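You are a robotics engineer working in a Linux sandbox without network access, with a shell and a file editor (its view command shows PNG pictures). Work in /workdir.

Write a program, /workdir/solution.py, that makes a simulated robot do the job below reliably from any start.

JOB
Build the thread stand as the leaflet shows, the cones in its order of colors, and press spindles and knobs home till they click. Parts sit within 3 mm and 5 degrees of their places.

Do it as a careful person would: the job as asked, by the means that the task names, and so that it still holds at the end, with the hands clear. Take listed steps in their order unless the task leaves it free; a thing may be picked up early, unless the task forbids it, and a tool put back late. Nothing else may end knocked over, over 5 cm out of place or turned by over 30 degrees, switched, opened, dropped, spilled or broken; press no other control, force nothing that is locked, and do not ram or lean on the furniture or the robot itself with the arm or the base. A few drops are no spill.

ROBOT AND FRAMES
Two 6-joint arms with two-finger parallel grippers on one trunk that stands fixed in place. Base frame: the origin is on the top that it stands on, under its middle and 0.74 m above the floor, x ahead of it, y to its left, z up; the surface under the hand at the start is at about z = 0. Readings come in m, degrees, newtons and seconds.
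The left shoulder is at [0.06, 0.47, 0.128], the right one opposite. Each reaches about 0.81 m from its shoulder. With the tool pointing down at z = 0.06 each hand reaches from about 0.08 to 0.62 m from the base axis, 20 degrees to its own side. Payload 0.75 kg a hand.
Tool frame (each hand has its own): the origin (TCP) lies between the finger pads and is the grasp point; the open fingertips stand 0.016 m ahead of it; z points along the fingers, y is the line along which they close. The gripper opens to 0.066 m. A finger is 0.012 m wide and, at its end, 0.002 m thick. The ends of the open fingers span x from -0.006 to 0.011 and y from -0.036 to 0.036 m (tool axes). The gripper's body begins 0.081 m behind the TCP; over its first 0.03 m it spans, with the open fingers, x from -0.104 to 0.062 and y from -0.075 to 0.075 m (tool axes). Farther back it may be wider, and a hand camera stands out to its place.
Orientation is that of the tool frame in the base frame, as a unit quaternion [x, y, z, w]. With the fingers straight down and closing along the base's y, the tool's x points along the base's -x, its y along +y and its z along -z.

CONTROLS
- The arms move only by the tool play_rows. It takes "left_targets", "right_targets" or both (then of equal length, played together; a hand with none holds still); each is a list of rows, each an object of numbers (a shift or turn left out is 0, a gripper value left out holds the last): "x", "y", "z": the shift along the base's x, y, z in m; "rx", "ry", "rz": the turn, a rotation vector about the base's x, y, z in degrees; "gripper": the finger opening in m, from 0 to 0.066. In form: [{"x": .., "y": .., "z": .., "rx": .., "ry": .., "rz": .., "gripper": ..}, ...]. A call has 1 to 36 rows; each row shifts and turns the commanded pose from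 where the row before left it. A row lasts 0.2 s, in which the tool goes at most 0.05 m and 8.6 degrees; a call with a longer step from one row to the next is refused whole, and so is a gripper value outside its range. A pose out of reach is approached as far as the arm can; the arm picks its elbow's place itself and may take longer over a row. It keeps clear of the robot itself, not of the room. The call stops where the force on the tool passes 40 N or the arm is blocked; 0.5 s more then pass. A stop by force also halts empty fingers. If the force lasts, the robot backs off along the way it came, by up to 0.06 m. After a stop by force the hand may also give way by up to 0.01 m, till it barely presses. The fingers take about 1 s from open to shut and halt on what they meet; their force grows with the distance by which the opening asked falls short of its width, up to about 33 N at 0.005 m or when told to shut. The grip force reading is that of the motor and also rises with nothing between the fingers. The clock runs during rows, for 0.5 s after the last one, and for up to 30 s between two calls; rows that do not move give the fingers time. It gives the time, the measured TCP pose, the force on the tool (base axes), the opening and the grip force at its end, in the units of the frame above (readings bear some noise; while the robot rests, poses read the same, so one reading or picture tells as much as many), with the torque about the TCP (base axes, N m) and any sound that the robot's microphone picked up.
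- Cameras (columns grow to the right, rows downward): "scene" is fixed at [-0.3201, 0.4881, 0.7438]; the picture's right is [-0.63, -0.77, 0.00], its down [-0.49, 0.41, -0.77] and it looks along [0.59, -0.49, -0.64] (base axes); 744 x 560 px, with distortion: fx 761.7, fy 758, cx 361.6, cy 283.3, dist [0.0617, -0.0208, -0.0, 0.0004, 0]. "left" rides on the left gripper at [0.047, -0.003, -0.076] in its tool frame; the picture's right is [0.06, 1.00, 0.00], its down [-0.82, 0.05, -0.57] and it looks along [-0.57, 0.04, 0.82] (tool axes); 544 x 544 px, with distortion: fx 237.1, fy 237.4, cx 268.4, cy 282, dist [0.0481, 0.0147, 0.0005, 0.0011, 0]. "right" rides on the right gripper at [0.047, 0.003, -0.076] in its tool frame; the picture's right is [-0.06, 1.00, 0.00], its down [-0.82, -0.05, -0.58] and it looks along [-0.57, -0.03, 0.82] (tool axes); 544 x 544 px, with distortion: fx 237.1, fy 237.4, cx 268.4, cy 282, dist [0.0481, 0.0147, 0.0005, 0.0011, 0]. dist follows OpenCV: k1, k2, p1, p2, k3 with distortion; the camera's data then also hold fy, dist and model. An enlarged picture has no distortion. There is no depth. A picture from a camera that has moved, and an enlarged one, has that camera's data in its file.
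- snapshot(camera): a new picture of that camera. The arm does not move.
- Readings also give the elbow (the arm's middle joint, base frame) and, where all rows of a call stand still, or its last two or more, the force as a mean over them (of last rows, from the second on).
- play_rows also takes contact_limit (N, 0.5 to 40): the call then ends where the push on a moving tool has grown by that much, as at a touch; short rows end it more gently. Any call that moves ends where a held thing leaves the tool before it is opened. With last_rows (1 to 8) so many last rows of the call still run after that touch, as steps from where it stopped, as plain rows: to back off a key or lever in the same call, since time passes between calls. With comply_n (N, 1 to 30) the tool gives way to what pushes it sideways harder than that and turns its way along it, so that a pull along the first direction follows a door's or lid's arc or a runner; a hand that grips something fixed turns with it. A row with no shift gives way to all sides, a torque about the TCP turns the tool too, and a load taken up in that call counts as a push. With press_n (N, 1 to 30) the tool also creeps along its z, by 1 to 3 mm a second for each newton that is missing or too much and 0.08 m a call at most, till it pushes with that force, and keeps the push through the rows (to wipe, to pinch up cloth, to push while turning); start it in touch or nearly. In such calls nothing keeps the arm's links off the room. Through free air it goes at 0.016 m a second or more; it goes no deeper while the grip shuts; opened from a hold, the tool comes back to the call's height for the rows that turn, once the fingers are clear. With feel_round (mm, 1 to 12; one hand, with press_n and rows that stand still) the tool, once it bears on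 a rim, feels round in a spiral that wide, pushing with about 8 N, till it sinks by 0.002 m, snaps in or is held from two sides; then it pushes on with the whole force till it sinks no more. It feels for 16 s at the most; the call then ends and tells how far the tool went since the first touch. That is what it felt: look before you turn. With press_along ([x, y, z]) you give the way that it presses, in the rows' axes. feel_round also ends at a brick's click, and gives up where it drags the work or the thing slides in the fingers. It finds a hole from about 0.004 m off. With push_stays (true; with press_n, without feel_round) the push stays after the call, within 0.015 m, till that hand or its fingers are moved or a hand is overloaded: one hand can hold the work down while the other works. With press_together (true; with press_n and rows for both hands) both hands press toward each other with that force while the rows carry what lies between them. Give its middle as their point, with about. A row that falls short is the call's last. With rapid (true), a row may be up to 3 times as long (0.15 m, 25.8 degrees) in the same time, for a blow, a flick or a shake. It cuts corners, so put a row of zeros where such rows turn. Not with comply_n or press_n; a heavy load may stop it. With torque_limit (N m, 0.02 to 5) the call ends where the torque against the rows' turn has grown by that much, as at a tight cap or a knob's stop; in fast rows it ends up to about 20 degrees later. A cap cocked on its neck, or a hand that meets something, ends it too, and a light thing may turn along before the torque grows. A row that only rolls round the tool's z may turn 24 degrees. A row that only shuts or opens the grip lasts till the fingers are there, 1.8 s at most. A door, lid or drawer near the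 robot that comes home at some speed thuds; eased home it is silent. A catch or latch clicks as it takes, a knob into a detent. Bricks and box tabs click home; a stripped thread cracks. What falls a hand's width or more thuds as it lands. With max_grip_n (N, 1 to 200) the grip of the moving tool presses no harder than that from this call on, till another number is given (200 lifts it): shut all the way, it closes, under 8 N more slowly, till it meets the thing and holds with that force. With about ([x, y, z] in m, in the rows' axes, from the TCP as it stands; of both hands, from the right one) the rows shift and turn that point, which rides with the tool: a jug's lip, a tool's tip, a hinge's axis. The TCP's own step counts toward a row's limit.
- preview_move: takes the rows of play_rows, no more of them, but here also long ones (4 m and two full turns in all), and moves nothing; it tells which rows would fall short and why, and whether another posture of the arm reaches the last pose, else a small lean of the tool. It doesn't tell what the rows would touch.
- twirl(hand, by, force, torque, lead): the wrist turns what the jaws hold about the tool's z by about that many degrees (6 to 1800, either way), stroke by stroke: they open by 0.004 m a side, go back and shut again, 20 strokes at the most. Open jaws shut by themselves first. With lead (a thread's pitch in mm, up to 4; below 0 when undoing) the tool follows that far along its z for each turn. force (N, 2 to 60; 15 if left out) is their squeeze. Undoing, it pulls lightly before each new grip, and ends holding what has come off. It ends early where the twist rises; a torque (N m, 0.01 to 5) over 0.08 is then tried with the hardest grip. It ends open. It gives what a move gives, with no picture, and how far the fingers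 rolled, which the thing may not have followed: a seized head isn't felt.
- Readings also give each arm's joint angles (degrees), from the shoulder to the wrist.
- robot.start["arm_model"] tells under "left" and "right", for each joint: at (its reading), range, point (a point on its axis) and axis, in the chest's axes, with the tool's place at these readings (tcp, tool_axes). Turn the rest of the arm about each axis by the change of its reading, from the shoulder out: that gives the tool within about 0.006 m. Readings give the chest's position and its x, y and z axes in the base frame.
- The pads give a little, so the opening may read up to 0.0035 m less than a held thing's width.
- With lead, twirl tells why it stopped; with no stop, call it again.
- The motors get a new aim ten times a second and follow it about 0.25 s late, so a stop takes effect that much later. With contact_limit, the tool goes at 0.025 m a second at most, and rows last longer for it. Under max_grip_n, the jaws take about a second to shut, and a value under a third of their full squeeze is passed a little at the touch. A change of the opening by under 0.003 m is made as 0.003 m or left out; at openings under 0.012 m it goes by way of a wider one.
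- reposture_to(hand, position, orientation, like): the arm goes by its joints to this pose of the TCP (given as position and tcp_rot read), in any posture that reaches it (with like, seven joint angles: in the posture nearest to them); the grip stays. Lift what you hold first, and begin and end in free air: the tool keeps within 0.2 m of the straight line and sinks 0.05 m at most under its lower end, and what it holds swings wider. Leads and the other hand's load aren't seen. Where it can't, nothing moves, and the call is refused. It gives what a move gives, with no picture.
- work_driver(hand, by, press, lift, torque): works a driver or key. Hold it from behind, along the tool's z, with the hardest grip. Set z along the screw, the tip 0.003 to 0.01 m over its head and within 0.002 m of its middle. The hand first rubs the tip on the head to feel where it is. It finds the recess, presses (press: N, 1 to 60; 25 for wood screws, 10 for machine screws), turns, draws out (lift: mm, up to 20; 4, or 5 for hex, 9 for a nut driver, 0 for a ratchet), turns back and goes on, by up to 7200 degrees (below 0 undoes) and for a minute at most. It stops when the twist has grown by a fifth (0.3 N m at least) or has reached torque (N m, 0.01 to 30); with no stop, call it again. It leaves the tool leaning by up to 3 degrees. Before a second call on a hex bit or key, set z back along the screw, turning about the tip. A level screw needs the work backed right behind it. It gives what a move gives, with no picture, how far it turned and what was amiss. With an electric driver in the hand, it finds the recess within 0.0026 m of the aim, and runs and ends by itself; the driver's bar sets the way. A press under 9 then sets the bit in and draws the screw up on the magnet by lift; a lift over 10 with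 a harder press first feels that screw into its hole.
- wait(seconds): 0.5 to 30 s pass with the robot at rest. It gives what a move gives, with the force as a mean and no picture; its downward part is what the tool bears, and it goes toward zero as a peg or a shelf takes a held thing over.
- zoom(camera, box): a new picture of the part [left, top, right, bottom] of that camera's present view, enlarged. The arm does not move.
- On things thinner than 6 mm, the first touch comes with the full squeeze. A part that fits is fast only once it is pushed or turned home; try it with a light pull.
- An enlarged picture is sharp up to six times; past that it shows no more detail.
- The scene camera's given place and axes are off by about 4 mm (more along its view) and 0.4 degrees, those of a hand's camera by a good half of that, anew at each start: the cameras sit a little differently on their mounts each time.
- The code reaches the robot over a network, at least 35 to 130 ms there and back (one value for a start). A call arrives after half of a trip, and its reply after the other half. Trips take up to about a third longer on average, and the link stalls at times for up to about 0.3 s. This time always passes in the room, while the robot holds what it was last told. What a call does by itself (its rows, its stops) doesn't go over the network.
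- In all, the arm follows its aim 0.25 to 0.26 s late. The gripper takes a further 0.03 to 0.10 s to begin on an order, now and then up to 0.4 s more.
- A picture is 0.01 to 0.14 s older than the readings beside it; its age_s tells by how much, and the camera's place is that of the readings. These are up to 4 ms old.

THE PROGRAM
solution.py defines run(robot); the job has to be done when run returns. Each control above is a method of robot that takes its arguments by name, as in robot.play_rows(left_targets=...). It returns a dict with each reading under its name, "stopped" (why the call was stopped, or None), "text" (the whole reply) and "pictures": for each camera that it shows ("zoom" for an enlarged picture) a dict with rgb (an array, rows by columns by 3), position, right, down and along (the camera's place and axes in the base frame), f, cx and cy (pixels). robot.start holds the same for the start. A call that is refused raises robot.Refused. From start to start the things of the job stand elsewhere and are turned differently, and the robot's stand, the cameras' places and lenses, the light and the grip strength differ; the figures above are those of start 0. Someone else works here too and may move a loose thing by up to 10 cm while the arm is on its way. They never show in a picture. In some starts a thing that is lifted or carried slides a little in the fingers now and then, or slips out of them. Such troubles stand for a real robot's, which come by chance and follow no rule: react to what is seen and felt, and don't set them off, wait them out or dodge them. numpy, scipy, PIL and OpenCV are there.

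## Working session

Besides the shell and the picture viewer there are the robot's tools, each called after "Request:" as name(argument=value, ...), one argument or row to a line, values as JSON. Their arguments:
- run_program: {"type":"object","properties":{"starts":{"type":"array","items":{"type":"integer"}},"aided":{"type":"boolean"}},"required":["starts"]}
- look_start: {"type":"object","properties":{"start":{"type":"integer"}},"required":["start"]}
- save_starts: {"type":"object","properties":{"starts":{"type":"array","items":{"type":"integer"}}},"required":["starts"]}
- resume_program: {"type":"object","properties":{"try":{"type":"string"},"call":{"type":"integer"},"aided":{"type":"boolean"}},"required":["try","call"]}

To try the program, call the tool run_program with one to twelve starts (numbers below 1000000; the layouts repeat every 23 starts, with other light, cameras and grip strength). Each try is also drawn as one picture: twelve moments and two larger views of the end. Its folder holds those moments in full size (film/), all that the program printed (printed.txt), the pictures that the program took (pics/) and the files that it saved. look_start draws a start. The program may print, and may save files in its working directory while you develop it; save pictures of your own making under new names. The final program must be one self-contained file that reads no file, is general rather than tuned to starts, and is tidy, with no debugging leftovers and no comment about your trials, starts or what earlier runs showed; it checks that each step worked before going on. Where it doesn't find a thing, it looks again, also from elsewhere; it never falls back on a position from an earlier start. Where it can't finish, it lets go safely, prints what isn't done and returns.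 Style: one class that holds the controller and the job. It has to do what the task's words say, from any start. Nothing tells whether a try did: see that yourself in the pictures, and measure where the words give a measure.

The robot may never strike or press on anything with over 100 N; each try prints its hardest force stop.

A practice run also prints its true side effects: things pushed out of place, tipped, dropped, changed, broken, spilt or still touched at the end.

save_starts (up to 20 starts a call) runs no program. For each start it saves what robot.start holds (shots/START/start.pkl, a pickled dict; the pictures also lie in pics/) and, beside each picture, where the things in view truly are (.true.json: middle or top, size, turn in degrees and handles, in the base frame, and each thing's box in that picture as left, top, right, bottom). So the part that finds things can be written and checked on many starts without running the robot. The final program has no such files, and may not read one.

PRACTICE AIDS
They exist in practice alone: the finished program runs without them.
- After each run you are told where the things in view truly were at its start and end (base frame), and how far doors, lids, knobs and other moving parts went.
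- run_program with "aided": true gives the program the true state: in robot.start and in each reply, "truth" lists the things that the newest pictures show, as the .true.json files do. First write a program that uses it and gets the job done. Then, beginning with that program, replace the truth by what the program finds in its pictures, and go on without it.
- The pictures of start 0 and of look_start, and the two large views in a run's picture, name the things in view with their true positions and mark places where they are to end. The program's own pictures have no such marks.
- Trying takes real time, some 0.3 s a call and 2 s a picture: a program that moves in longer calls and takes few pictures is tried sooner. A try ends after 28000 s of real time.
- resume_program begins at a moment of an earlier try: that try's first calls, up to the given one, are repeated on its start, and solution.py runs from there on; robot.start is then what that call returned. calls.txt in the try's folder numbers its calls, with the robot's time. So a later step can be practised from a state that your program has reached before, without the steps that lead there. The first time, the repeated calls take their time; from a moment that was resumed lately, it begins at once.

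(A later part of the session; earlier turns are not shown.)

```bash
cd /workdir && cat src/50*.py
```

```text
class ThreadStand:
    """The controller of both arms and the job."""

    def __init__(self, robot):
        self.robot, self.state = robot, robot.start
        self.lens = {name: picture for name, picture in robot.start["pictures"].items()}
        self.arm = {hand: self.new_arm(hand) for hand in HANDS}
        self.things = {name: Record(kind=kind, colour=colour, on=None, local=None, lost=True, stray=False, hole=None, home=False) for name, kind, colour in THINGS}
        self.order = None
        self.fixtures = {"trunk": np.r_[balls_between((0, 0, 0.03), (0, 0, 0.06), 0.055), balls_between((0, 0, 0.095), (-0.154, 0, 0.563), 0.025)]}
        for hand, arm in self.arm.items():
            self.rebase(hand)
            foot = arm.shoulder * (1, 1, 0)
            self.fixtures[hand] = np.r_[balls_between(foot + 0.03 * UP, foot + 0.13 * UP, 0.07), carry_balls(frame(foot), balls_in_ring(0.09, 0.005, 0.015, 30))]
        self.clicks = 0
        self.luck, self.unrest = np.random.default_rng(0), 0.0

    # ---- Arms

    def new_arm(self, hand):
        picture = self.lens[hand]
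        arm = Record(shoulder=np.add(self.state["arm_model"][hand]["point"][1], self.state["chest position"]).round(3),
                     zero=np.zeros(6), calibration=np.zeros(12))
        arm.told_mount = arm.mount = inverse(self.reading(hand)) @ self.camera_frame(picture)
        return arm

    @staticmethod
    def camera_frame(picture):
        u, _, vt = np.linalg.svd(np.stack([picture["right"], picture["down"], picture["along"]], 1))
        return frame(picture["position"], u @ vt)

    def reading(self, hand):
        return frame(self.state[hand + "_position"], Rotation.from_quat(self.state[hand + "_tcp_rot"]).as_matrix())

    def joints(self, hand):
        """The true joint angles: those read, plus each joint's calibrated zero."""
        arm = self.arm[hand]
        return arm_angles(arm.shoulder, self.reading(hand)) + arm.zero

    def tool(self, hand, q=None):
        return arm_points(self.arm[hand].shoulder, self.joints(hand) if q is None else q)[2]

    def solve(self, hand, T):
        """Joint angles for a tool frame, or None beyond the arm's reach."""
        q = arm_angles(self.arm[hand].shoulder, T)
        return q if (q > JOINT_LOW).all() and (q < JOINT_HIGH).all() else None

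    def play(self, hand, rows, **options):
        try:
            self.state = self.robot.play_rows(**{hand + "_targets": rows}, **options)
        except self.robot.Refused as refusal:
            raise RuntimeError(f"a move was refused ({refusal})")
        self.clicks += any(line.startswith("heard") and ("snap" in line or "click" in line) for line in self.state["text"].splitlines())
        if self.state["stopped"]:
            self.rebase(hand)
        return self.state["stopped"]

    def drive(self, hand, path, rest=0, opening=None, push=None, touching=False, **options):
        """Takes up the joints' slack and runs through joint angles, one row each, aiming ahead by friction and sag.

        push is a (point, force) that the hand is to exert at the end."""
        arm = self.arm[hand]
        start = anchor = self.joints(hand)
        way, rows = np.zeros(6), []
        taut = start + np.clip(path[0] - start, *np.radians([-0.06, 0.06]))
        for q in path if push else [taut, taut, *path]:
            moving = np.abs(q - anchor) > np.radians(0.05)
            way, anchor = np.where(moving, np.sign(q - anchor), way), np.where(moving, q, anchor)
            aim = q + way * FRICTION + self.sag(hand, q)
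            if push:
                aim += joint_torques(arm.shoulder, q, *push) / STIFFNESS
            last, arm.command = arm.command, self.tool(hand, aim - arm.zero)
            step = np.r_[arm.command[:3, 3] - last[:3, 3], np.degrees(turn_vector(arm.command[:3, :3] @ last[:3, :3].T))]
            n = int(np.ceil(max(np.linalg.norm(step[:3]) / 0.049, np.linalg.norm(step[3:]) / 8.4, 1e-6)))
            rows += [dict(zip(("x", "y", "z", "rx", "ry", "rz"), map(float, step / n)))] * n
        if opening is not None:
            rows[0] = dict(rows[0], gripper=float(opening))
        rows += [{}] * rest
        stopped = None
        while rows and not stopped:
            stopped, rows = self.play(hand, rows[:36], **options), rows[36:]
        q = self.joints(hand)
        ahead = aim - q - self.sag(hand, q)
        if not (stopped or push or touching):
            stuck = (len(path) < 3) & (way * (q - start) < np.radians(0.04))
            due = np.where(way == 0, np.clip(ahead, -FRICTION, FRICTION), way * (FRICTION - stuck * np.radians(0.12)))
            gain = np.where(np.abs(due - ahead) > np.radians(0.8), 0.8, arm.doubt)
            arm.command, arm.doubt = self.tool(hand, aim + gain * (due - ahead) - arm.zero), max(0.35, 0.7 * arm.doubt)
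        return stopped

    def rebase(self, hand):
        """Takes the commanded pose to be the one that holds the arm where it is."""
        arm, q = self.arm[hand], self.joints(hand)
        arm.command, arm.doubt = self.tool(hand, q + self.sag(hand, q) - arm.zero), 1.0

    def sag(self, hand, q):
        return SAG * joint_torques(self.arm[hand].shoulder, q, self.tool(hand, q)[:3, 3], UP)

    def glide(self, hand, goal, speed=0.05, **options):
        """Moves the tool along a straight line to a frame."""
        T = self.tool(hand)
        shift, swing = goal[:3, 3] - T[:3, 3], turn_vector(goal[:3, :3] @ T[:3, :3].T)
        n = int(np.ceil(max(np.linalg.norm(shift), 0.25 * np.linalg.norm(swing), 1e-6) / (0.2 * speed)))
        path = [arm_angles(self.arm[hand].shoulder, frame(T[:3, 3] + s * shift, turn(s * swing) @ T[:3, :3])) for s in np.arange(1, n + 1) / n]
        return self.drive(hand, path, **options)

    def steer(self, hand, goal, points, **options):
        """One short step that brings points of the tool to where the goal frame has them, moving only the joints that are worth their jitter."""
        shoulder, q, T, points = self.arm[hand].shoulder, self.joints(hand), self.tool(hand), np.atleast_2d(points)
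        at, shift, swing = carry(T, points), np.diag([1, 1, 0.4]), np.diag([0.04, 0.04, 0.01])
        J = np.array([joint_torques(shoulder, q, p, force) for p in at for force in shift]
                     + [joint_torques(shoulder, q, at[0], np.zeros(3), moment) for moment in swing])
        due = np.r_[((carry(goal, points) - at) @ shift).ravel(), swing @ turn_vector(goal[:3, :3] @ T[:3, :3].T)]
        steps = [np.linalg.lstsq(J * used, due, rcond=None)[0] * used for used in list(product((0, 1), repeat=6))[1:]]
        step = min(steps, key=lambda s: ((J @ s - due) ** 2).sum() + ((J * np.hypot(JITTER * (s != 0), 0.1 * s)) ** 2).sum())
        LOG("    steer", self.miss(hand, goal, points).mean(0) * 1e3, np.degrees(step)) if VERBOSE else 0  # dev
        return self.drive(hand, [q + step], **options)

    def miss(self, hand, goal, points):
        return carry(self.tool(hand), points) - carry(goal, points)

    def settle(self, hand, goal, points, within, tries=10):
        """Nudges the tool till points of it lie where the goal frame has them, judged mainly across the table."""
        for _ in range(tries):
            if np.linalg.norm(self.miss(hand, goal, points) * (1, 1, 0.35), axis=-1).max() < within:
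                break
            self.steer(hand, goal, points)

    def grip(self, hand, opening):
        self.play(hand, [{"gripper": float(opening)}])
        return self.width(hand)

    def pinch(self, hand, opening):
        """Closes on something soft to just that opening, anew if the fingers come to rest elsewhere."""
        for _ in range(5):
            self.grip(hand, opening)
            for _ in range(2):
                self.play(hand, [{}] * 3)
            LOG("  pinch", self.width(hand) * 1e3, self.state[hand + "_finger_force"])  # dev
            if abs(self.width(hand) - opening) < 0.0013:
                break
            self.grip(hand, opening + 0.012)
        return self.width(hand)

    # ---- The map of things

    def pose(self, name):
        """The frame of a thing or of a hand. A thing's own is kept relative to what it is on."""
        if name is None or name in HANDS:
            return np.eye(4) if name is None else self.tool(name)
        return self.pose(self.things[name].on) @ self.things[name].local

    def note(self, name, T, on=None):
        thing = self.things[name]
        thing.on, thing.local, thing.lost = on, inverse(self.pose(on)) @ T, False

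    def lose(self, name):
        """Takes a part to be astray: anywhere near its place on the map, and any way up."""
        thing = self.things[name]
        self.note(name, self.pose(name))
        thing.lost, thing.stray, thing.hole, thing.home = True, True, None, False

    def held(self, hand):
        return next((name for name, thing in self.things.items() if thing.on == hand), None)

    def balls(self, names):
        known = [carry_balls(self.pose(name), BALLS[self.things[name].kind]) for name in names if self.things[name].local is not None]
        return np.concatenate(known + [np.zeros((0, 4))])

    def screen(self, *names):
        """The balls of all that may hide these things."""
        return self.balls(name for name, thing in self.things.items() if name not in names and not thing.lost)

    # ---- Keeping clear

    def scenery(self, without=(), floor=0.0):
        """The balls of all that stands on the table and rises above the floor."""
        balls = np.concatenate([*self.fixtures.values(), self.balls(n for n, thing in self.things.items() if n not in without and thing.on not in HANDS)])
        return balls[balls[:, 2] + balls[:, 3] > floor + 0.003]

    def arm_balls(self, hand):
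        """The balls of an arm and its load, with room to spare."""
        elbow, wrist, T = arm_points(self.arm[hand].shoulder, self.joints(hand))
        return np.concatenate([balls_between(self.arm[hand].shoulder, elbow, 0.06), balls_between(elbow, wrist, 0.06), balls_between(wrist, T[:3, 3], 0.06),
                               [[*carry(T, (0, 0, -0.1)), 0.13]], self.balls(filter(None, [self.held(hand)]))])

    def gap(self, hand, q, balls, boxes, load=None, floor=0.0):
        """The least distance of the arm, its hand and its load from the balls, and of the hand's body from the floor."""
        shoulder = self.arm[hand].shoulder
        elbow, wrist, T = arm_points(shoulder, q)
        far = balls[np.linalg.norm(balls[:, :3] - shoulder, axis=1) > 0.17]
        gaps = [gap_to_boxes(boxes, T, balls), undersides(boxes, T)[-4:].min() - floor,
                gap_to_link(shoulder, elbow, 0.035, far), gap_to_link(elbow, wrist, 0.032, far)]
        if load is not None:
            gaps.append(gap_to_balls(carry_balls(T, load), balls))
        return min(gaps)

    def load(self, hand):
        thing = self.things.get(self.held(hand))
        return thing and carry_balls(thing.local, BALLS[thing.kind])

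    def width(self, hand):
        return min(self.state[hand + "_grip_width"], OPEN)

    def route(self, hand, goal, opening=None, margin=0.02):
        """Joint angles of a clear way to the goal's joint angles, or None."""
        arm, start = self.arm[hand], self.joints(hand)
        balls, load = np.r_[self.scenery(), self.arm_balls(HANDS[hand == "left"])], self.load(hand)
        boxes = hand_boxes(max(self.width(hand), opening or 0))

        def lowest(T):
            return min(undersides(boxes, T).min(), 9 if load is None else bottom(carry_balls(T, load)))

        ends = [(self.tool(hand, q)[:3, 3], self.gap(hand, q, balls, boxes, load), lowest(self.tool(hand, q))) for q in (start, goal)]

        def raised(q, z, inward):
            T = self.tool(hand, q)
            T[:2, 3] += inward * unit((arm.shoulder - T[:3, 3])[:2])
            T[2, 3] = max(T[2, 3], z)
            return np.clip(arm_angles(arm.shoulder, T), JOINT_LOW, JOINT_HIGH)

        def clear(a, b):
            for s in np.random.default_rng(0).permutation(np.linspace(0, 1, int(np.abs(b - a) @ (0.6, 0.6, 0.5, 0.25, 0.25, 0.12) / 0.012) + 2)):
                q = a + s * (b - a)
                T = self.tool(hand, q)
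                need = min([margin] + [gap - 0.002 + 0.1 * np.linalg.norm(T[:3, 3] - end) for end, gap, _ in ends])
                height = min([CRUISE] + [z - 0.004 + 0.7 * np.linalg.norm(T[:2, 3] - end[:2]) for end, _, z in ends])
                if lowest(T) < height or self.gap(hand, q, balls, boxes, load) < need:
                    return False
            return True

        if clear(start, goal):
            return [goal]
        low = min(end[2] for end, _, _ in ends)
        for inward in (0.0, 0.06, -0.06, 0.12):
            for z in np.arange(low + 0.04, 0.43, 0.03):
                a, b = raised(start, z, inward), raised(goal, z, inward)
                if clear(a, b) and clear(start, a) and clear(b, goal):
                    return [a, b, goal]
        rng = np.random.default_rng(1)
        trees = ([[start]], [[goal]])
        for n in range(400):
            mine, theirs = trees[n % 2], trees[1 - n % 2]
            branch = mine[rng.integers(len(mine))]
            T = self.tool(hand, branch[-1] + rng.normal(0, (0, 0, 0, 0.1, 0.1, 0.5)))
            q = self.solve(hand, shifted(T, rng.normal((0, 0, 0.03), 0.05)))
            if q is not None and clear(branch[-1], q):
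                mine.append(branch + [q])
                other = min(theirs, key=lambda b: np.abs(b[-1] - q) @ (0.6, 0.6, 0.5, 0.25, 0.25, 0.12))
                if clear(q, other[-1]):
                    way = mine[-1] + other[::-1]
                    return (way[::-1] if n % 2 else way)[1:]
        return None

    def travel(self, hand, goal, opening=None, rest=1):
        """Goes to a tool frame by a clear way."""
        q = self.solve(hand, goal)
        way = None if q is None else self.route(hand, q, opening)
        if way is None:
            raise RuntimeError(f"no clear way for the {hand} hand")
        speed, path, before = 0.026 if self.held(hand) else 0.04, [], self.joints(hand)
        for after in way:
            frames = [self.tool(hand, before + s * (after - before)) for s in np.linspace(0, 1, 5)]
            rows = sum(max(np.linalg.norm(a[:3, 3] - b[:3, 3]) / speed, np.linalg.norm(turn_vector(a[:3, :3] @ b[:3, :3].T)) / 0.125)
                       for a, b in zip(frames, frames[1:]))
            if rows > 0.02:
                n = int(np.ceil(rows)) + 2
                shares = np.cumsum(np.minimum(np.minimum(np.arange(n), np.arange(n)[::-1]) + 1, 3))
                path += [before + s * (after - before) for s in shares / shares[-1]]
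                before = after
        stopped = self.drive(hand, path or [q], rest=rest, opening=opening)
        if stopped or np.linalg.norm(self.tool(hand)[:3, 3] - goal[:3, 3]) > 0.02:
            raise RuntimeError(f"the {hand} hand did not get there ({stopped})")

    def park(self, hand):
        goal = frame((0.26, SIDE[hand] * 0.53, 0.27), tool_axes(SIDE[hand] * 0.2))
        if np.linalg.norm(self.tool(hand)[:3, 3] - goal[:3, 3]) > 0.03:
            self.travel(hand, goal, rest=0)

    # ---- Cameras

    def look(self, camera, points=None, border=0.1):
        """A picture free of distortion, enlarged to the points if any are given."""
        lens = self.lens[camera]
        size = np.array(lens["rgb"].shape[1::-1], float)
        box = np.r_[0, 0, size]
        if points is not None:
            pose = self.camera_frame(lens) if camera == "scene" else self.tool(camera) @ self.arm[camera].mount
            c = carry(inverse(pose), points)
            n = c[:, :2] / np.maximum(c[:, 2:], 0.3 * np.linalg.norm(c, axis=1, keepdims=True))
            r2 = (n ** 2).sum(1, keepdims=True)
            k1, k2 = lens.get("dist", (0, 0))[:2]
            pixels = np.clip(n * (1 + k1 * r2 + k2 * r2 ** 2) * lens["f"] + (lens["cx"], lens["cy"]), 0, size)
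            half = size * np.clip((np.ptp(pixels, axis=0) / size).max() * (1 + 2 * border), 1 / 6, 1) / 2
            middle = np.clip((pixels.min(0) + pixels.max(0)) / 2, half, size - half)
            box = np.clip(np.r_[middle - half, middle + half], 0, np.r_[size, size])
        picture = self.robot.zoom(camera=camera, box=[round(float(b), 1) for b in box])["pictures"]["zoom"]
        return self.make_view(camera, picture)

    def make_view(self, camera, picture):
        view = new_view(picture["rgb"])
        view.camera, view.f, view.centre, view.pose = camera, picture["f"], np.array([picture["cx"], picture["cy"]]), self.camera_frame(picture)
        if camera in HANDS:
            arm = self.arm[camera]
            view.read_joints = arm_angles(arm.shoulder, view.pose @ inverse(arm.told_mount))
            view.tool = self.tool(camera, view.read_joints + arm.zero)
            view.pose = view.tool @ arm.mount
            w = self.width(camera) / 2
            for s in (-1, 1):
                corners = [(x, s * (w + y), z) for z, xs, ys in FINGER for x in xs for y in ys]
                outline = np.clip(project(view, carry(view.tool, corners)), -3e4, 3e4).astype(np.int32)
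                cv2.fillConvexPoly(view.free, cv2.convexHull(outline), 0)
        return view

    # ---- Calibration

    def find_base(self):
        """Notes the base's rough pose, from high above or from the scene camera."""
        for hand, x, y, heading in (("left", 0.22, 0.1, 0.0), ("right", 0.22, -0.1, 0.0), ("left", 0.12, 0.12, -0.3),
                                    ("right", 0.3, -0.13, 0.3), ("left", 0.3, 0.16, -0.3), ("right", 0.12, -0.14, 0.3)):
            self.park(HANDS[hand == "left"])
            self.travel(hand, frame((x, y, 0.29), tool_axes(heading)))
            for camera in (hand, "scene"):
                fit = spot_base(self.look(camera))
                if fit:
                    return self.note("base", level_pose((*fit.pose[:2, 3], yaw_of(fit.pose)), BASE_TOP))
        raise RuntimeError("the base was not found")

    def calibration_frames(self, hand):
        """Tool frames that show the base with the wrist set in many ways."""
        shoulder, side = self.arm[hand].shoulder, SIDE[hand]
        for heading, lean, tip, height, aside in ((0, 0, 0, 0.22, 0.04), (75, 0, 0, 0.22, 0.03), (-60, 0, 0, 0.22, 0.05), (0, 0, 0, 0.3, 0.1),
                                                  (-30, 25, 0, 0.22, 0.0), (-70, 35, 0, 0.22, -0.04), (-120, 0, 0, 0.22, 0.05), (-60, 10, 25, 0.22, 0.0),
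                                                  (-60, 10, -25, 0.22, 0.0), (20, -15, 0, 0.22, 0.03), (-90, 15, 0, 0.27, 0.0), (-10, 30, 0, 0.24, 0.08)):
            R = turn_z(side * np.radians(heading)) @ turn(np.radians([tip, 0, 0])) @ tool_axes(0, np.radians(lean))
            sight = R @ unit(np.array([-0.2, 0, 1.0]))
            target = self.pose("base")[:3, 3] + (0, side * aside, 0)
            T = frame(target + sight * (height - BASE_TOP) / sight[2] + 0.03 * R[:, 0] * (-1, -1, 0), R)
            T[0, 3] = np.clip(T[0, 3], 0.08, 0.36)
            for _ in range(8):
                if self.solve(hand, T) is not None:
                    yield T
                    break
                T = shifted(T, 0.015 * unit((shoulder - T[:3, 3]) * (1, 1, 0)))

    def calibrate(self):
        """Finds each joint's zero and each camera's seat from many views of the base."""
        shots = []
        corners = [(x, y, 0) for x in (-0.18, 0.18) for y in (-0.06, 0.05)]
        for hand in HANDS:
            self.park(HANDS[hand == "left"])
            for T in self.calibration_frames(hand):
                try:
                    self.travel(hand, T, rest=2)
                except RuntimeError:
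                    continue
                view = self.look(hand, carry(self.pose("base"), corners))
                fit = spot_base(view)
                if fit:
                    shots.append(Record(hand=hand, q=view.read_joints, base=inverse(view.pose) @ fit.pose,
                                        root=np.linalg.cholesky(np.linalg.inv(fit.cover + np.diag(np.square([2e-4] * 3 + [8e-4] * 3)))).T))
                    misfits = self.fit_arms(shots)
        if shots:
            shots = [shot for shot, misfit in zip(shots, misfits) if misfit < 15]
        if min(sum(s.hand == hand for s in shots) for hand in HANDS) < 4:
            raise RuntimeError("too few views of the base to calibrate the arms")
        self.fit_arms(shots)

    def fit_arms(self, shots):
        """Fits the zeros, the cameras' seats and the base's pose to the shots; tells how badly each shot fits."""
        spread = np.tile([0.015, 0.008, 0.008, 0.025, 0.025, 0.025, 0.0025, 0.0025, 0.0025, 0.004, 0.004, 0.004], 2)
        first = {hand: 12 * k for k, hand in enumerate(HANDS)}

        def mount(x, hand):
            return self.arm[hand].told_mount @ frame(x[first[hand] + 6:][:3], turn(x[first[hand] + 9:][:3]))

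        def misses(x):
            mounts, base, out = {hand: mount(x, hand) for hand in HANDS}, inverse(level_pose(x[24:], BASE_TOP)), [x[:24] / spread]
            for s in shots:
                D = base @ self.tool(s.hand, s.q + x[first[s.hand]:][:6]) @ mounts[s.hand] @ s.base
                out.append(s.root @ np.r_[D[:3, 3], cv2.Rodrigues(D[:3, :3])[0].ravel()])
            return np.concatenate(out)

        base = self.pose("base")
        x = np.r_[self.arm["left"].calibration, self.arm["right"].calibration, base[:2, 3], yaw_of(base)]
        fit = least_squares(misses, x, x_scale=0.01, loss="soft_l1", f_scale=2.5, max_nfev=25)
        self.note("base", level_pose(fit.x[24:], BASE_TOP))
        for hand, arm in self.arm.items():
            arm.calibration = fit.x[first[hand]:][:12]
            arm.zero, arm.mount = arm.calibration[:6], mount(fit.x, hand)
        return np.abs(fit.fun[24:].reshape(-1, 6)).max(1)
```

```bash
cd /workdir && cat src/60*.py src/70*.py
```

```text
    # ---- Finding things

    def gone(self, name, view):
        """Whether the view shows bare table where the map has the thing."""
        points = self.balls([name])[:, :3]
        shown = in_sight(view, points, self.screen(name)) & (unit(view.pose[:3, 3] - points)[:, 2] > 0.7)
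        return shown.mean() > 0.3 and sample(coloured(view, "table"), project(view, points[shown]), cv2.INTER_NEAREST).mean() > 0.5

    def guesses(self, name, views):
        """Poses at which the views show the thing's colour and the map has nothing of that colour."""
        thing = self.things[name]
        known = self.balls(n for n, other in self.things.items() if not other.lost and (other.colour == thing.colour or n == "leaflet"))
        for view in views:
            coloured(view, thing.colour)
        views = [masked(view, known) for view in views]
        if thing.kind == "pad":
            return [shifted(T, -0.01 * UP) for T in flat_shapes(views, "dark", 0.01, 0.024, [0], 0.45)]
        if thing.kind in TURNED:
            z, least, most = {"cone": (0.035, 4e-4, 9e-3), "knob": (0.01, 1e-4, 1.5e-3)}[thing.kind]
            points = [(-rays(view, pixel)[2], on_level(view, pixel, z)) for view in views for pixel in blobs(view, thing.colour, z, least, most)]
            return [frame(p - z * UP) for _, p in sorted(points, key=lambda p: -p[0])]
        z, half, origin = {"base": (BASE_TOP, (0.168, 0.042), (0, 0.006, 0)), "rack": (RACK_TOP, (0.067, 0.0445), (0, 0, -RACK_TOP)),
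                           "bar": (REST_TOP + 0.009, (0.16, 0.011), (0, 0, -0.009))}[thing.kind]
        shapes = flat_shapes(views, thing.colour, z, half, np.radians(np.arange(0, 180, 3)), 0.35)
        return [T @ frame(R=turn_z(a)) @ frame(origin) for T in shapes for a in ((0, np.pi) if name == "base" else (0,))]

    def spot(self, name, views):
        """Looks for a lost thing in wide views and notes where it is."""
        kind, screen, fits = self.things[name].kind, self.screen(name), []
        for T in self.guesses(name, views)[:6] + ([] if self.things[name].local is None else [self.pose(name)]):
            points = carry(T, BALLS[kind][:, :3])
            best = sorted(views, key=lambda v: -in_sight(v, points, screen).mean() * unit(v.pose[:3, 3] - T[:3, 3])[2])[:2]
            spread = (0.008, 0.008, 0.001, 0, 0, 0 if kind in TURNED else 0.04)
            fits += [fit_pose([view], kind, T, spread, (0.008, 0.004, 0.002, 0.001), screen=screen) for view in best]
            if max(fit.share * (fit.count > 40) for fit in fits) > 0.8:
                break
        fit = max(fits, key=lambda f: f.share * (f.count > 25), default=None)
        if fit and fit.share > {"knob": 0.3, "pad": 0.4, "cone": 0.5}.get(kind, 0.65) and fit.count > 25:
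            self.note(name, fit.pose)
            LOG("spotted", name, fit.pose[:3, 3] * 1e3, round(fit.share, 2), fit.count)  # dev
            if name == "bar" and self.things["rest"].lost:
                self.note("rest", shifted(fit.pose, -fit.pose[2, 3] * UP))

    def notice(self, views):
        """Checks the map against wide views, and looks in them for all that is lost."""
        if self.things["leaflet"].lost:
            leaflet = max(filter(None, map(spot_leaflet, views)), key=lambda found: found.share, default=None)
            if leaflet:
                self.note("leaflet", leaflet.pose)
                self.order = leaflet.order
        for name, thing in self.things.items():
            if thing.colour and thing.on is None and not thing.lost:
                if not thing.lost and any(self.gone(name, view) for view in views): LOG("GONE", name, self.pose(name)[:3, 3] * 1e3)  # dev
                thing.lost = any(self.gone(name, view) for view in views)
        for name, thing in self.things.items():
            if thing.colour and thing.lost and not thing.stray:
                self.spot(name, views)

    def outlook(self, hand, goal):
        """A wide view from a tool frame, or None if the hand cannot get there."""
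        try:
            self.park(HANDS[hand == "left"])
            self.travel(hand, goal, opening=OPEN, rest=2)
        except RuntimeError:
            return None
        return self.look(hand)

    def viewpoints(self, point, distance):
        """Hands and tool frames whose camera sees the point from that far, the handiest first."""
        found, balls = [], self.scenery()
        for hand in HANDS:
            for heading, lean in product(np.radians(np.arange(-180, 180, 20)), (0, -0.35, 0.35)):
                R = tool_axes(heading, lean)
                T = frame(point - R @ (self.arm[hand].mount[:3, 3] + distance * SIGHT), R)
                strain = self.strain(hand, T) + 3 * abs(lean)
                if strain < 6 and T[2, 3] > CRUISE + 0.02 and self.gap(hand, self.solve(hand, T), balls, hand_boxes(OPEN)) > 0.02:
                    found.append((strain, hand, T))
        return [entry[1:] for entry in sorted(found, key=lambda entry: entry[0])]

    def stock_rack(self):
        """Tells the posts in the rack from the spindles by their outlines."""
        rods = [name for name, thing in self.things.items() if thing.kind in RODS]
        for hand, T in self.viewpoints(self.pose("rack")[:3, 3] + 0.09 * UP, 0.3)[:12:2]:
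            view = self.outlook(hand, T)
            self.notice([view] if view else [])
            if view and not self.things["rack"].lost:
                feet = carry(self.pose("rack"), [(x, y, RACK_FLOOR) for x, y in RACK_HOLES])
                view = self.look(hand, np.r_[feet, feet + 0.171 * UP])
                fits = [[fit_pose([view], kind, frame(foot), (0.003, 0.003, 0.001, 0, 0, 0), (0.004, 0.002, 0.001))
                         for kind in RODS] for foot in feet]
                fits.sort(key=lambda pair: pair[1].share - pair[0].share)
                tall = [int(self.things[name].kind == "post") for name in rods]
                LOG("rack", [(round(a.share, 2), round(b.share, 2)) for a, b in fits])  # dev
                if all(pair[k].share > max(0.4, pair[1 - k].share + 0.05) for pair, k in zip(fits, tall)):
                    for name, pair, k in zip(rods, fits, tall):
                        self.note(name, pair[k].pose, "rack")
                    return
        raise RuntimeError("the rods in the rack could not be told apart")

    def missing(self):
        return [name for name, thing in self.things.items() if thing.lost and (thing.colour or thing.local is not None or name == "leaflet")]

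    def survey(self):
        """Looks over the whole table with both hands."""
        views = [self.outlook(hand, frame((x, SIDE[hand] * y, 0.28), tool_axes(0, np.radians(lean)))) for hand in HANDS[::-1] for x, y, lean in OUTLOOKS]
        self.notice([view for view in views if view])
        self.search()
        self.stock_rack()

    def search(self):
        """Looks from place after place, nearest to where a lost thing was last seen first, till nothing is lost."""
        places = [(x, y, heading) for x in (0.06, 0.17, 0.28, 0.39, 0.5)
                  for y, heading in ((-0.42, 0.3), (-0.28, -0.5), (-0.12, 0.6), (0.0, 0.0), (0.12, -0.6), (0.28, 0.5), (0.42, -0.3))]
        views, mistaken = [], []
        while self.missing() and places:
            known = [self.pose(name)[:2, 3] for name in self.missing() if self.things[name].local is not None]
            places.sort(key=lambda place: min([np.linalg.norm(place[:2] - last) for last in known], default=0))
            x, y, heading = places.pop(0)
            hand = HANDS[y < 0]
            frames = [frame((x, y, 0.26) - 0.15 * R[:, 2] * (1, 1, 0), R) for R in (tool_axes(heading, lean) for lean in (0, 0.25, 0.5))]
            goal = next((T for T in frames if self.strain(hand, T) < 4), None)
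            view = None if goal is None else self.outlook(hand, goal)
            if view:
                views.append(view)
                self.notice([view])
                for name in self.missing():
                    if self.things[name].lost and self.things[name].kind in ROLLER:
                        self.inspect(name, views, mistaken)

    def likely_poses(self, name, views, mistaken):
        """The poses at which the last views show something like a part that may lie any way up."""
        thing = self.things[name]
        alike = [n for n, other in self.things.items() if not other.lost and n not in ("base", "rack", "rest")
                 and (n == "leaflet" or thing.colour in (None, other.colour))]
        clutter = np.concatenate([*self.fixtures.values(), self.balls(alike), *(balls for n, balls in mistaken if n == name)])
        return roller_poses([evidence(view, thing.colour, clutter) for view in views[-4:]], thing.kind, self.luck)

    def inspect(self, name, views, mistaken):
        """Looks closely, from three sides, at what is most like a lost part, and notes its pose if it is that part."""
        kind, sides, close, at = self.things[name].kind, [], [], None
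        middle, half, radius = ROLLER[kind]
        poses = self.likely_poses(name, views, mistaken)
        for _ in range(7):
            if not poses or len(close) == 3:
                break
            if at is None or np.linalg.norm(carry(poses[0], middle * UP) - at) > 0.05:
                sides, close = [], []
            at, points = carry(poses[0], middle * UP), carry(poses[0], BALLS[kind][:, :3])
            for hand, T in self.viewpoints(at, 0.21 + half):
                eye = (T @ self.arm[hand].mount)[:3, 3]
                if all(unit(eye - at) @ side < 0.88 for side in sides) and blocked(eye, points, self.screen(name, "base")).mean() < 0.35:
                    break
            else:
                break
            sides.append(unit(eye - at))
            view = self.outlook(hand, T)
            if view:
                views.append(view)
                self.notice([view])
                poses = self.likely_poses(name, views, mistaken)
                close += [self.close_up(hand, carry_balls(T, BALLS[kind]) + (0, 0, 0, 0.015)) for T in poses[:1]]
        if poses and self.things[name].lost:
            swing = 0.005 / max(half, radius)
            spread = (0.005, 0.005, 0.005, 0.1 if kind == "bar" else swing, swing, swing * (kind == "bar"))
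            fit = max((fit_pose(close or views[-2:], kind, T, spread, (0.006, 0.003, 0.0015, 0.0007), middle * UP, self.screen(name)) for T in poses),
                      key=lambda fit: fit.count - 0.3 * fit.shown)
            LOG("inspected", name, len(close), round(fit.share, 2), fit.count, carry(fit.pose, middle * UP) * 1e3, fit.pose[:3, 2])  # dev
            if fit.share > 0.4 and fit.count > 40 and bottom(carry_balls(fit.pose, BALLS[kind])) > -0.005:
                self.note(name, max(self.alike(kind, fit.pose), key=lambda T: T[2, 2]))
                self.things[name].stray = True
                self.claim_seat(name)
            else:
                mistaken.append((name, carry_balls(poses[0], BALLS[kind])))

    @staticmethod
    def alike(kind, pose):
        """The pose, and its reverse if the part is the same both ways up."""
        return [pose] + [pose @ frame(2 * ROLLER[kind][0] * UP, turn_y(np.pi))] * (kind in ("spindle", "pad", "bar"))

    # ---- Planning grips

    def strain(self, hand, T):
        """How awkward a tool frame is for the arm; infinite out of reach."""
        q = self.solve(hand, T)
        if q is None or q[2] < np.radians(34):
            return np.inf
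        q = np.degrees(q)
        return (max(58 - q[2], q[2] - 145, 0) / 13) ** 2 + (q[3] / 70) ** 2 + (q[5] / 150) ** 2 + (max(35 - q[4], q[4] - 108, 0) / 12) ** 2

    @staticmethod
    def backing(kind, hold):
        """How far the tool must go back along its fingers for them to be clear of the thing."""
        balls = carry_balls(hold, BALLS[kind])
        return next((d for d in np.arange(0.015, 0.14, 0.005) if gap_to_boxes(hand_boxes(0), frame((0, 0, -d)), balls) > 0.008), 0.14)

    def stance(self, hand, frames, way, opening, name, floor=0.0, least=0.002):
        """The cost and frame of the best of the tool frames for handling a thing; way(T) gives the other frames that the tool must pass."""
        balls, boxes = self.scenery([name], floor), hand_boxes(opening)
        best = np.inf, None
        for strain, T in sorted(((self.strain(hand, T) + self.luck.random() * self.unrest, T) for T in frames), key=lambda pair: pair[0]):
            if strain >= best[0]:
                break
            passed = [T, *way(T)]
            strain = (strain + max(self.strain(hand, P) for P in passed)) / 2
            gap = 0.02
            for P in passed if strain < best[0] else ():
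                gap = min(gap, self.gap(hand, self.solve(hand, P), balls, boxes, floor=floor))
                if gap < least:
                    break
            cost = strain + ((0.02 - gap) / 0.009) ** 2 + max(0.002 - gap, 0) / 0.0003
            if gap >= least and cost < best[0]:
                best = cost, T
        return best

    @staticmethod
    def turnings(kind):
        return [frame(R=turn_z(a)) for a in np.radians(np.arange(0, 360, {"bar": 180, "spindle": 6}.get(kind, 12)))]

    @staticmethod
    def from_above(frames, opening, floor, roll=0.1):
        """Those of the tool frames whose fingers point down and close about level, raised as far as the fingertips need."""
        frames = [T for T in frames if abs(T[2, 1]) < roll and T[2, 2] < -0.55]
        lifts = [max(0, floor + 0.001 - undersides(hand_boxes(opening), T).min()) for T in frames]
        return [shifted(T, lift * UP) for T, lift in zip(frames, lifts) if lift < 0.006]

    def way_out(self, name, pose):
        """The shifts that free a part: first along the table if something lies over it, then up."""
        load = carry_balls(pose, BALLS[self.things[name].kind])
        balls = self.scenery([name], bottom(load))

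        def gap(shift):
            return gap_to_balls(load + np.r_[shift, 0], balls)

        need = min(gap(np.zeros(3)), 0.002) - 0.002
        for far, a in [(0, 0), *product(np.arange(0.02, 0.08, 0.01), np.radians(np.arange(0, 360, 30)))]:
            slide = far * turn_z(a)[:, 0]
            if (all(gap(slide + z * UP) > (0.005 if far else need) for z in np.arange(0.005, 0.1, 0.005))
                    and all(gap(share * slide) > need for share in (0.25, 0.5, 0.75, 1))):
                return [slide] * bool(far) + [slide + next((z for z in (0.04, 0.06, 0.08) if gap(slide + z * UP) > 0.002), 0.1) * UP]
        return [0.04 * UP]

    def grasps(self, name, pose, tight=False):
        """The ways to take a part that lies at the pose, the cheapest first; tight ones may brush against what is next to it."""
        kind, found = self.things[name].kind, []
        grip, floor = GRIP[kind], max(0.0, bottom(carry_balls(pose, BALLS[kind])) - 0.005 * (kind == "bar"))
        gape, out = grip.width + 0.007 if tight else grip.gape, self.way_out(name, pose)
        heights = grip.heights if pose[2, 2] > 0.7 else sorted(grip.heights, key=lambda height: abs(height - ROLLER[kind][0]))
        for hand, way_up, lean in product(HANDS, self.alike(kind, pose), np.radians(grip.leans)):
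            R, seats = tool_axes(0, lean), lean < 1
            for height in heights:
                G = frame(height * UP - R @ (TIP - grip.depth * UP), R)
                frames = self.from_above([way_up @ Z @ G for Z in self.turnings(kind)], gape, floor, 0.45 if tight or kind == "bar" else 0.1)
                blind = unit(carry(inverse(G @ self.arm[hand].mount), -HOVER * UP))[2] < 0.705
                if not frames or (seats and blind) or gap_to_boxes([b[-4:] for b in hand_boxes(gape)], G, BALLS[kind]) < 0.005:
                    continue
                back = self.backing(kind, inverse(G))

                def way(T):
                    far = max(back, (CRUISE - T[2, 3]) / -T[2, 2] + 0.02)
                    return [T @ frame((0, 0, -d)) for d in np.linspace(far, 0, 4, endpoint=False)] + [shifted(T, shift) for shift in out]

                cost, T = self.stance(hand, frames, way, gape, name, floor, -0.004 if tight else 0.002)
                if T is not None:
                    awkward = min(lean / (0.3 if kind == "pad" else 0.45), 2.5) ** 2 + (height != heights[0])
                    found.append(Record(hand=hand, name=name, pose=way_up, tool=T, hold=inverse(T) @ way_up, watch=way(T)[0],
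                                        back=back, gape=gape, out=out, seats=seats, stop=None, cost=cost + awkward))
                    if cost < 2:
                        break
        return sorted(found, key=lambda grasp: grasp.cost)

    def seat(self, kind, hole):
        """Where a part belongs."""
        return self.pose("base") @ frame((0 if kind == "bar" else HOLE_X[hole], 0, SEAT[kind].z))

    def aside(self, hand, kind, hold, T):
        """The shift that takes a part, held so over its seat, out of the camera's line of sight to the mouth."""
        if kind == "bar":
            return -0.028 * np.sign(T[0, 1]) * T[:3, 1]
        ahead, eye = unit(np.cross(T[:3, 1], UP)), T[:3, :3] @ (self.arm[hand].mount - hold)[:3, 3]
        radius = max(r for _, r in TURNED[kind].outline) / 1000
        return max(radius + 0.008 + HOVER * (eye @ ahead) / (eye[2] + HOVER), 0) * ahead

    def seating(self, hand, name, hold, hole):
        """The best way to seat a part that is held so; a ring may be let go a little above its seat."""
        kind = self.things[name].kind
        seat, back, best = self.seat(kind, hole), self.backing(kind, hold), Record(cost=np.inf)
        for drop in (0, 0.008, 0.016, 0.024) if kind in ("pad", "cone") else (0,):
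            rise = SEAT[kind].slide + HOVER - drop

            def way(T):
                return [shifted(T, rise * UP + self.aside(hand, kind, hold, T)), shifted(T, rise / 2 * UP),
                        T @ frame((0, 0, -back / 2)), T @ frame((0, 0, -back))]

            if drop / 0.008 < best.cost and hold[2, 2] < -0.45:
                frames = [shifted(seat @ Z @ inverse(hold), drop * UP) for Z in self.turnings(kind)]
                cost, T = self.stance(hand, frames, way, GRIP[kind].width + 0.012, name, BASE_TOP)
                if cost + drop / 0.008 < best.cost:
                    best = Record(cost=cost + drop / 0.008, tool=T, hover=way(T)[0], drop=drop)
        return best

    def setting(self, hand, name, hold, pose):
        """The best way to set a part that is held so down on the table at the pose."""
        kind = self.things[name].kind
        back, opening = self.backing(kind, hold), GRIP[kind].width + 0.012

        def way(T):
            return [shifted(T, CRUISE * UP), shifted(T, CRUISE / 2 * UP), T @ frame((0, 0, -back))]

        frames = self.from_above([pose @ Z @ inverse(hold) for Z in self.turnings(kind)], opening, 0, 0.2)
        roomy = frames and gap_to_balls(carry_balls(pose, BALLS[kind]), self.scenery([name])) > 0.012
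        cost, T = self.stance(hand, frames if roomy else [], way, opening, name)
        return Record(cost=cost + 6 * (kind in RODS and pose[2, 2] > 0.7), tool=T, pose=pose)

    def direct(self, grasps, hole):
        """The cheapest of the grasps with which a part can be seated at once, or None."""
        best = None
        for grasp in grasps:
            if grasp.seats and (best is None or grasp.cost < best.total):
                total = grasp.cost + self.seating(grasp.hand, grasp.name, grasp.hold, hole).cost
                if total < (best.total if best else np.inf):
                    best = Record(**vars(grasp), total=total)
        return best

    def free_spots(self, name, hands):
        """Bare places on the table, the roomiest and nearest to those hands first."""
        spots = np.array([(x, y, 0.02) for x in np.arange(0.05, 0.46, 0.01) for y in np.arange(-0.36, 0.361, 0.01)])
        balls = self.scenery([name])
        room = np.array([(np.linalg.norm(balls[:, :3] - spot, axis=1) - balls[:, 3]).min() for spot in spots]) - GRIP[self.things[name].kind].width / 2
        far = np.max([np.abs(np.linalg.norm(spots - self.arm[hand].shoulder, axis=1) - 0.38) for hand in hands], 0)
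        cost = np.where(room > 0.015, (np.maximum(far - 0.1, 0) / 0.05) ** 2 + (np.maximum(0.06 - room, 0) / 0.02) ** 2, np.inf)
        for _ in range(6):
            if np.isfinite(cost.min()):
                spot = spots[cost.argmin()]
                cost[np.linalg.norm(spots - spot, axis=1) < 0.05] = np.inf
                yield spot * (1, 1, 0)

    def stops(self, name, hands, lying):
        """Poses in which a part can rest at bare places: upright, and also lying if that is asked for."""
        kind = self.things[name].kind
        turns = [turn_z(np.pi / 2)]
        if lying and kind != "pad":
            tilt = {"bar": 0, "cone": np.radians(95.3)}.get(kind, np.pi / 2)
            turns += [turn_z(a) @ turn_y(tilt) for a in np.radians(np.arange(0, 360, 60))]
        return [resting_pose(kind, spot, R) for spot in self.free_spots(name, hands) for R in turns]

    def plan(self, name, hole):
        """How to take a part: for its seat, or for a stop on the table from where it can be taken better."""
        thing, pose = self.things[name], self.pose(name)
        grasps = self.grasps(name, pose) or (self.grasps(name, pose, tight=True) if thing.stray or self.unrest else [])
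        best = self.direct(grasps, hole)
        if grasps and (thing.stray or thing.kind in ("pad", "cone", "knob")) and (best is None or best.total > grasps[0].cost + 4):
            hands = {grasps[0].hand, HANDS[bool(self.seat("pad", hole)[1, 3] < 0)]}
            for stop in self.stops(name, hands, lying=pose[2, 2] < 0.7 or thing.kind == "bar"):
                settings = [(grasp, self.setting(grasp.hand, name, grasp.hold, stop)) for grasp in grasps[:6]]
                grasp, setting = min(settings, key=lambda pair: pair[0].cost + pair[1].cost)
                total = grasp.cost + setting.cost + 3
                if total < (best.total if best else np.inf):
                    then = self.direct(self.grasps(name, stop), hole)
                    total += then.total if then else 40 + 10 * self.luck.random() - 10 * stop[2, 2]
                    if total < (best.total if best else np.inf):
                        best = Record(**{**vars(grasp), "stop": stop}, total=total)
        return best
```

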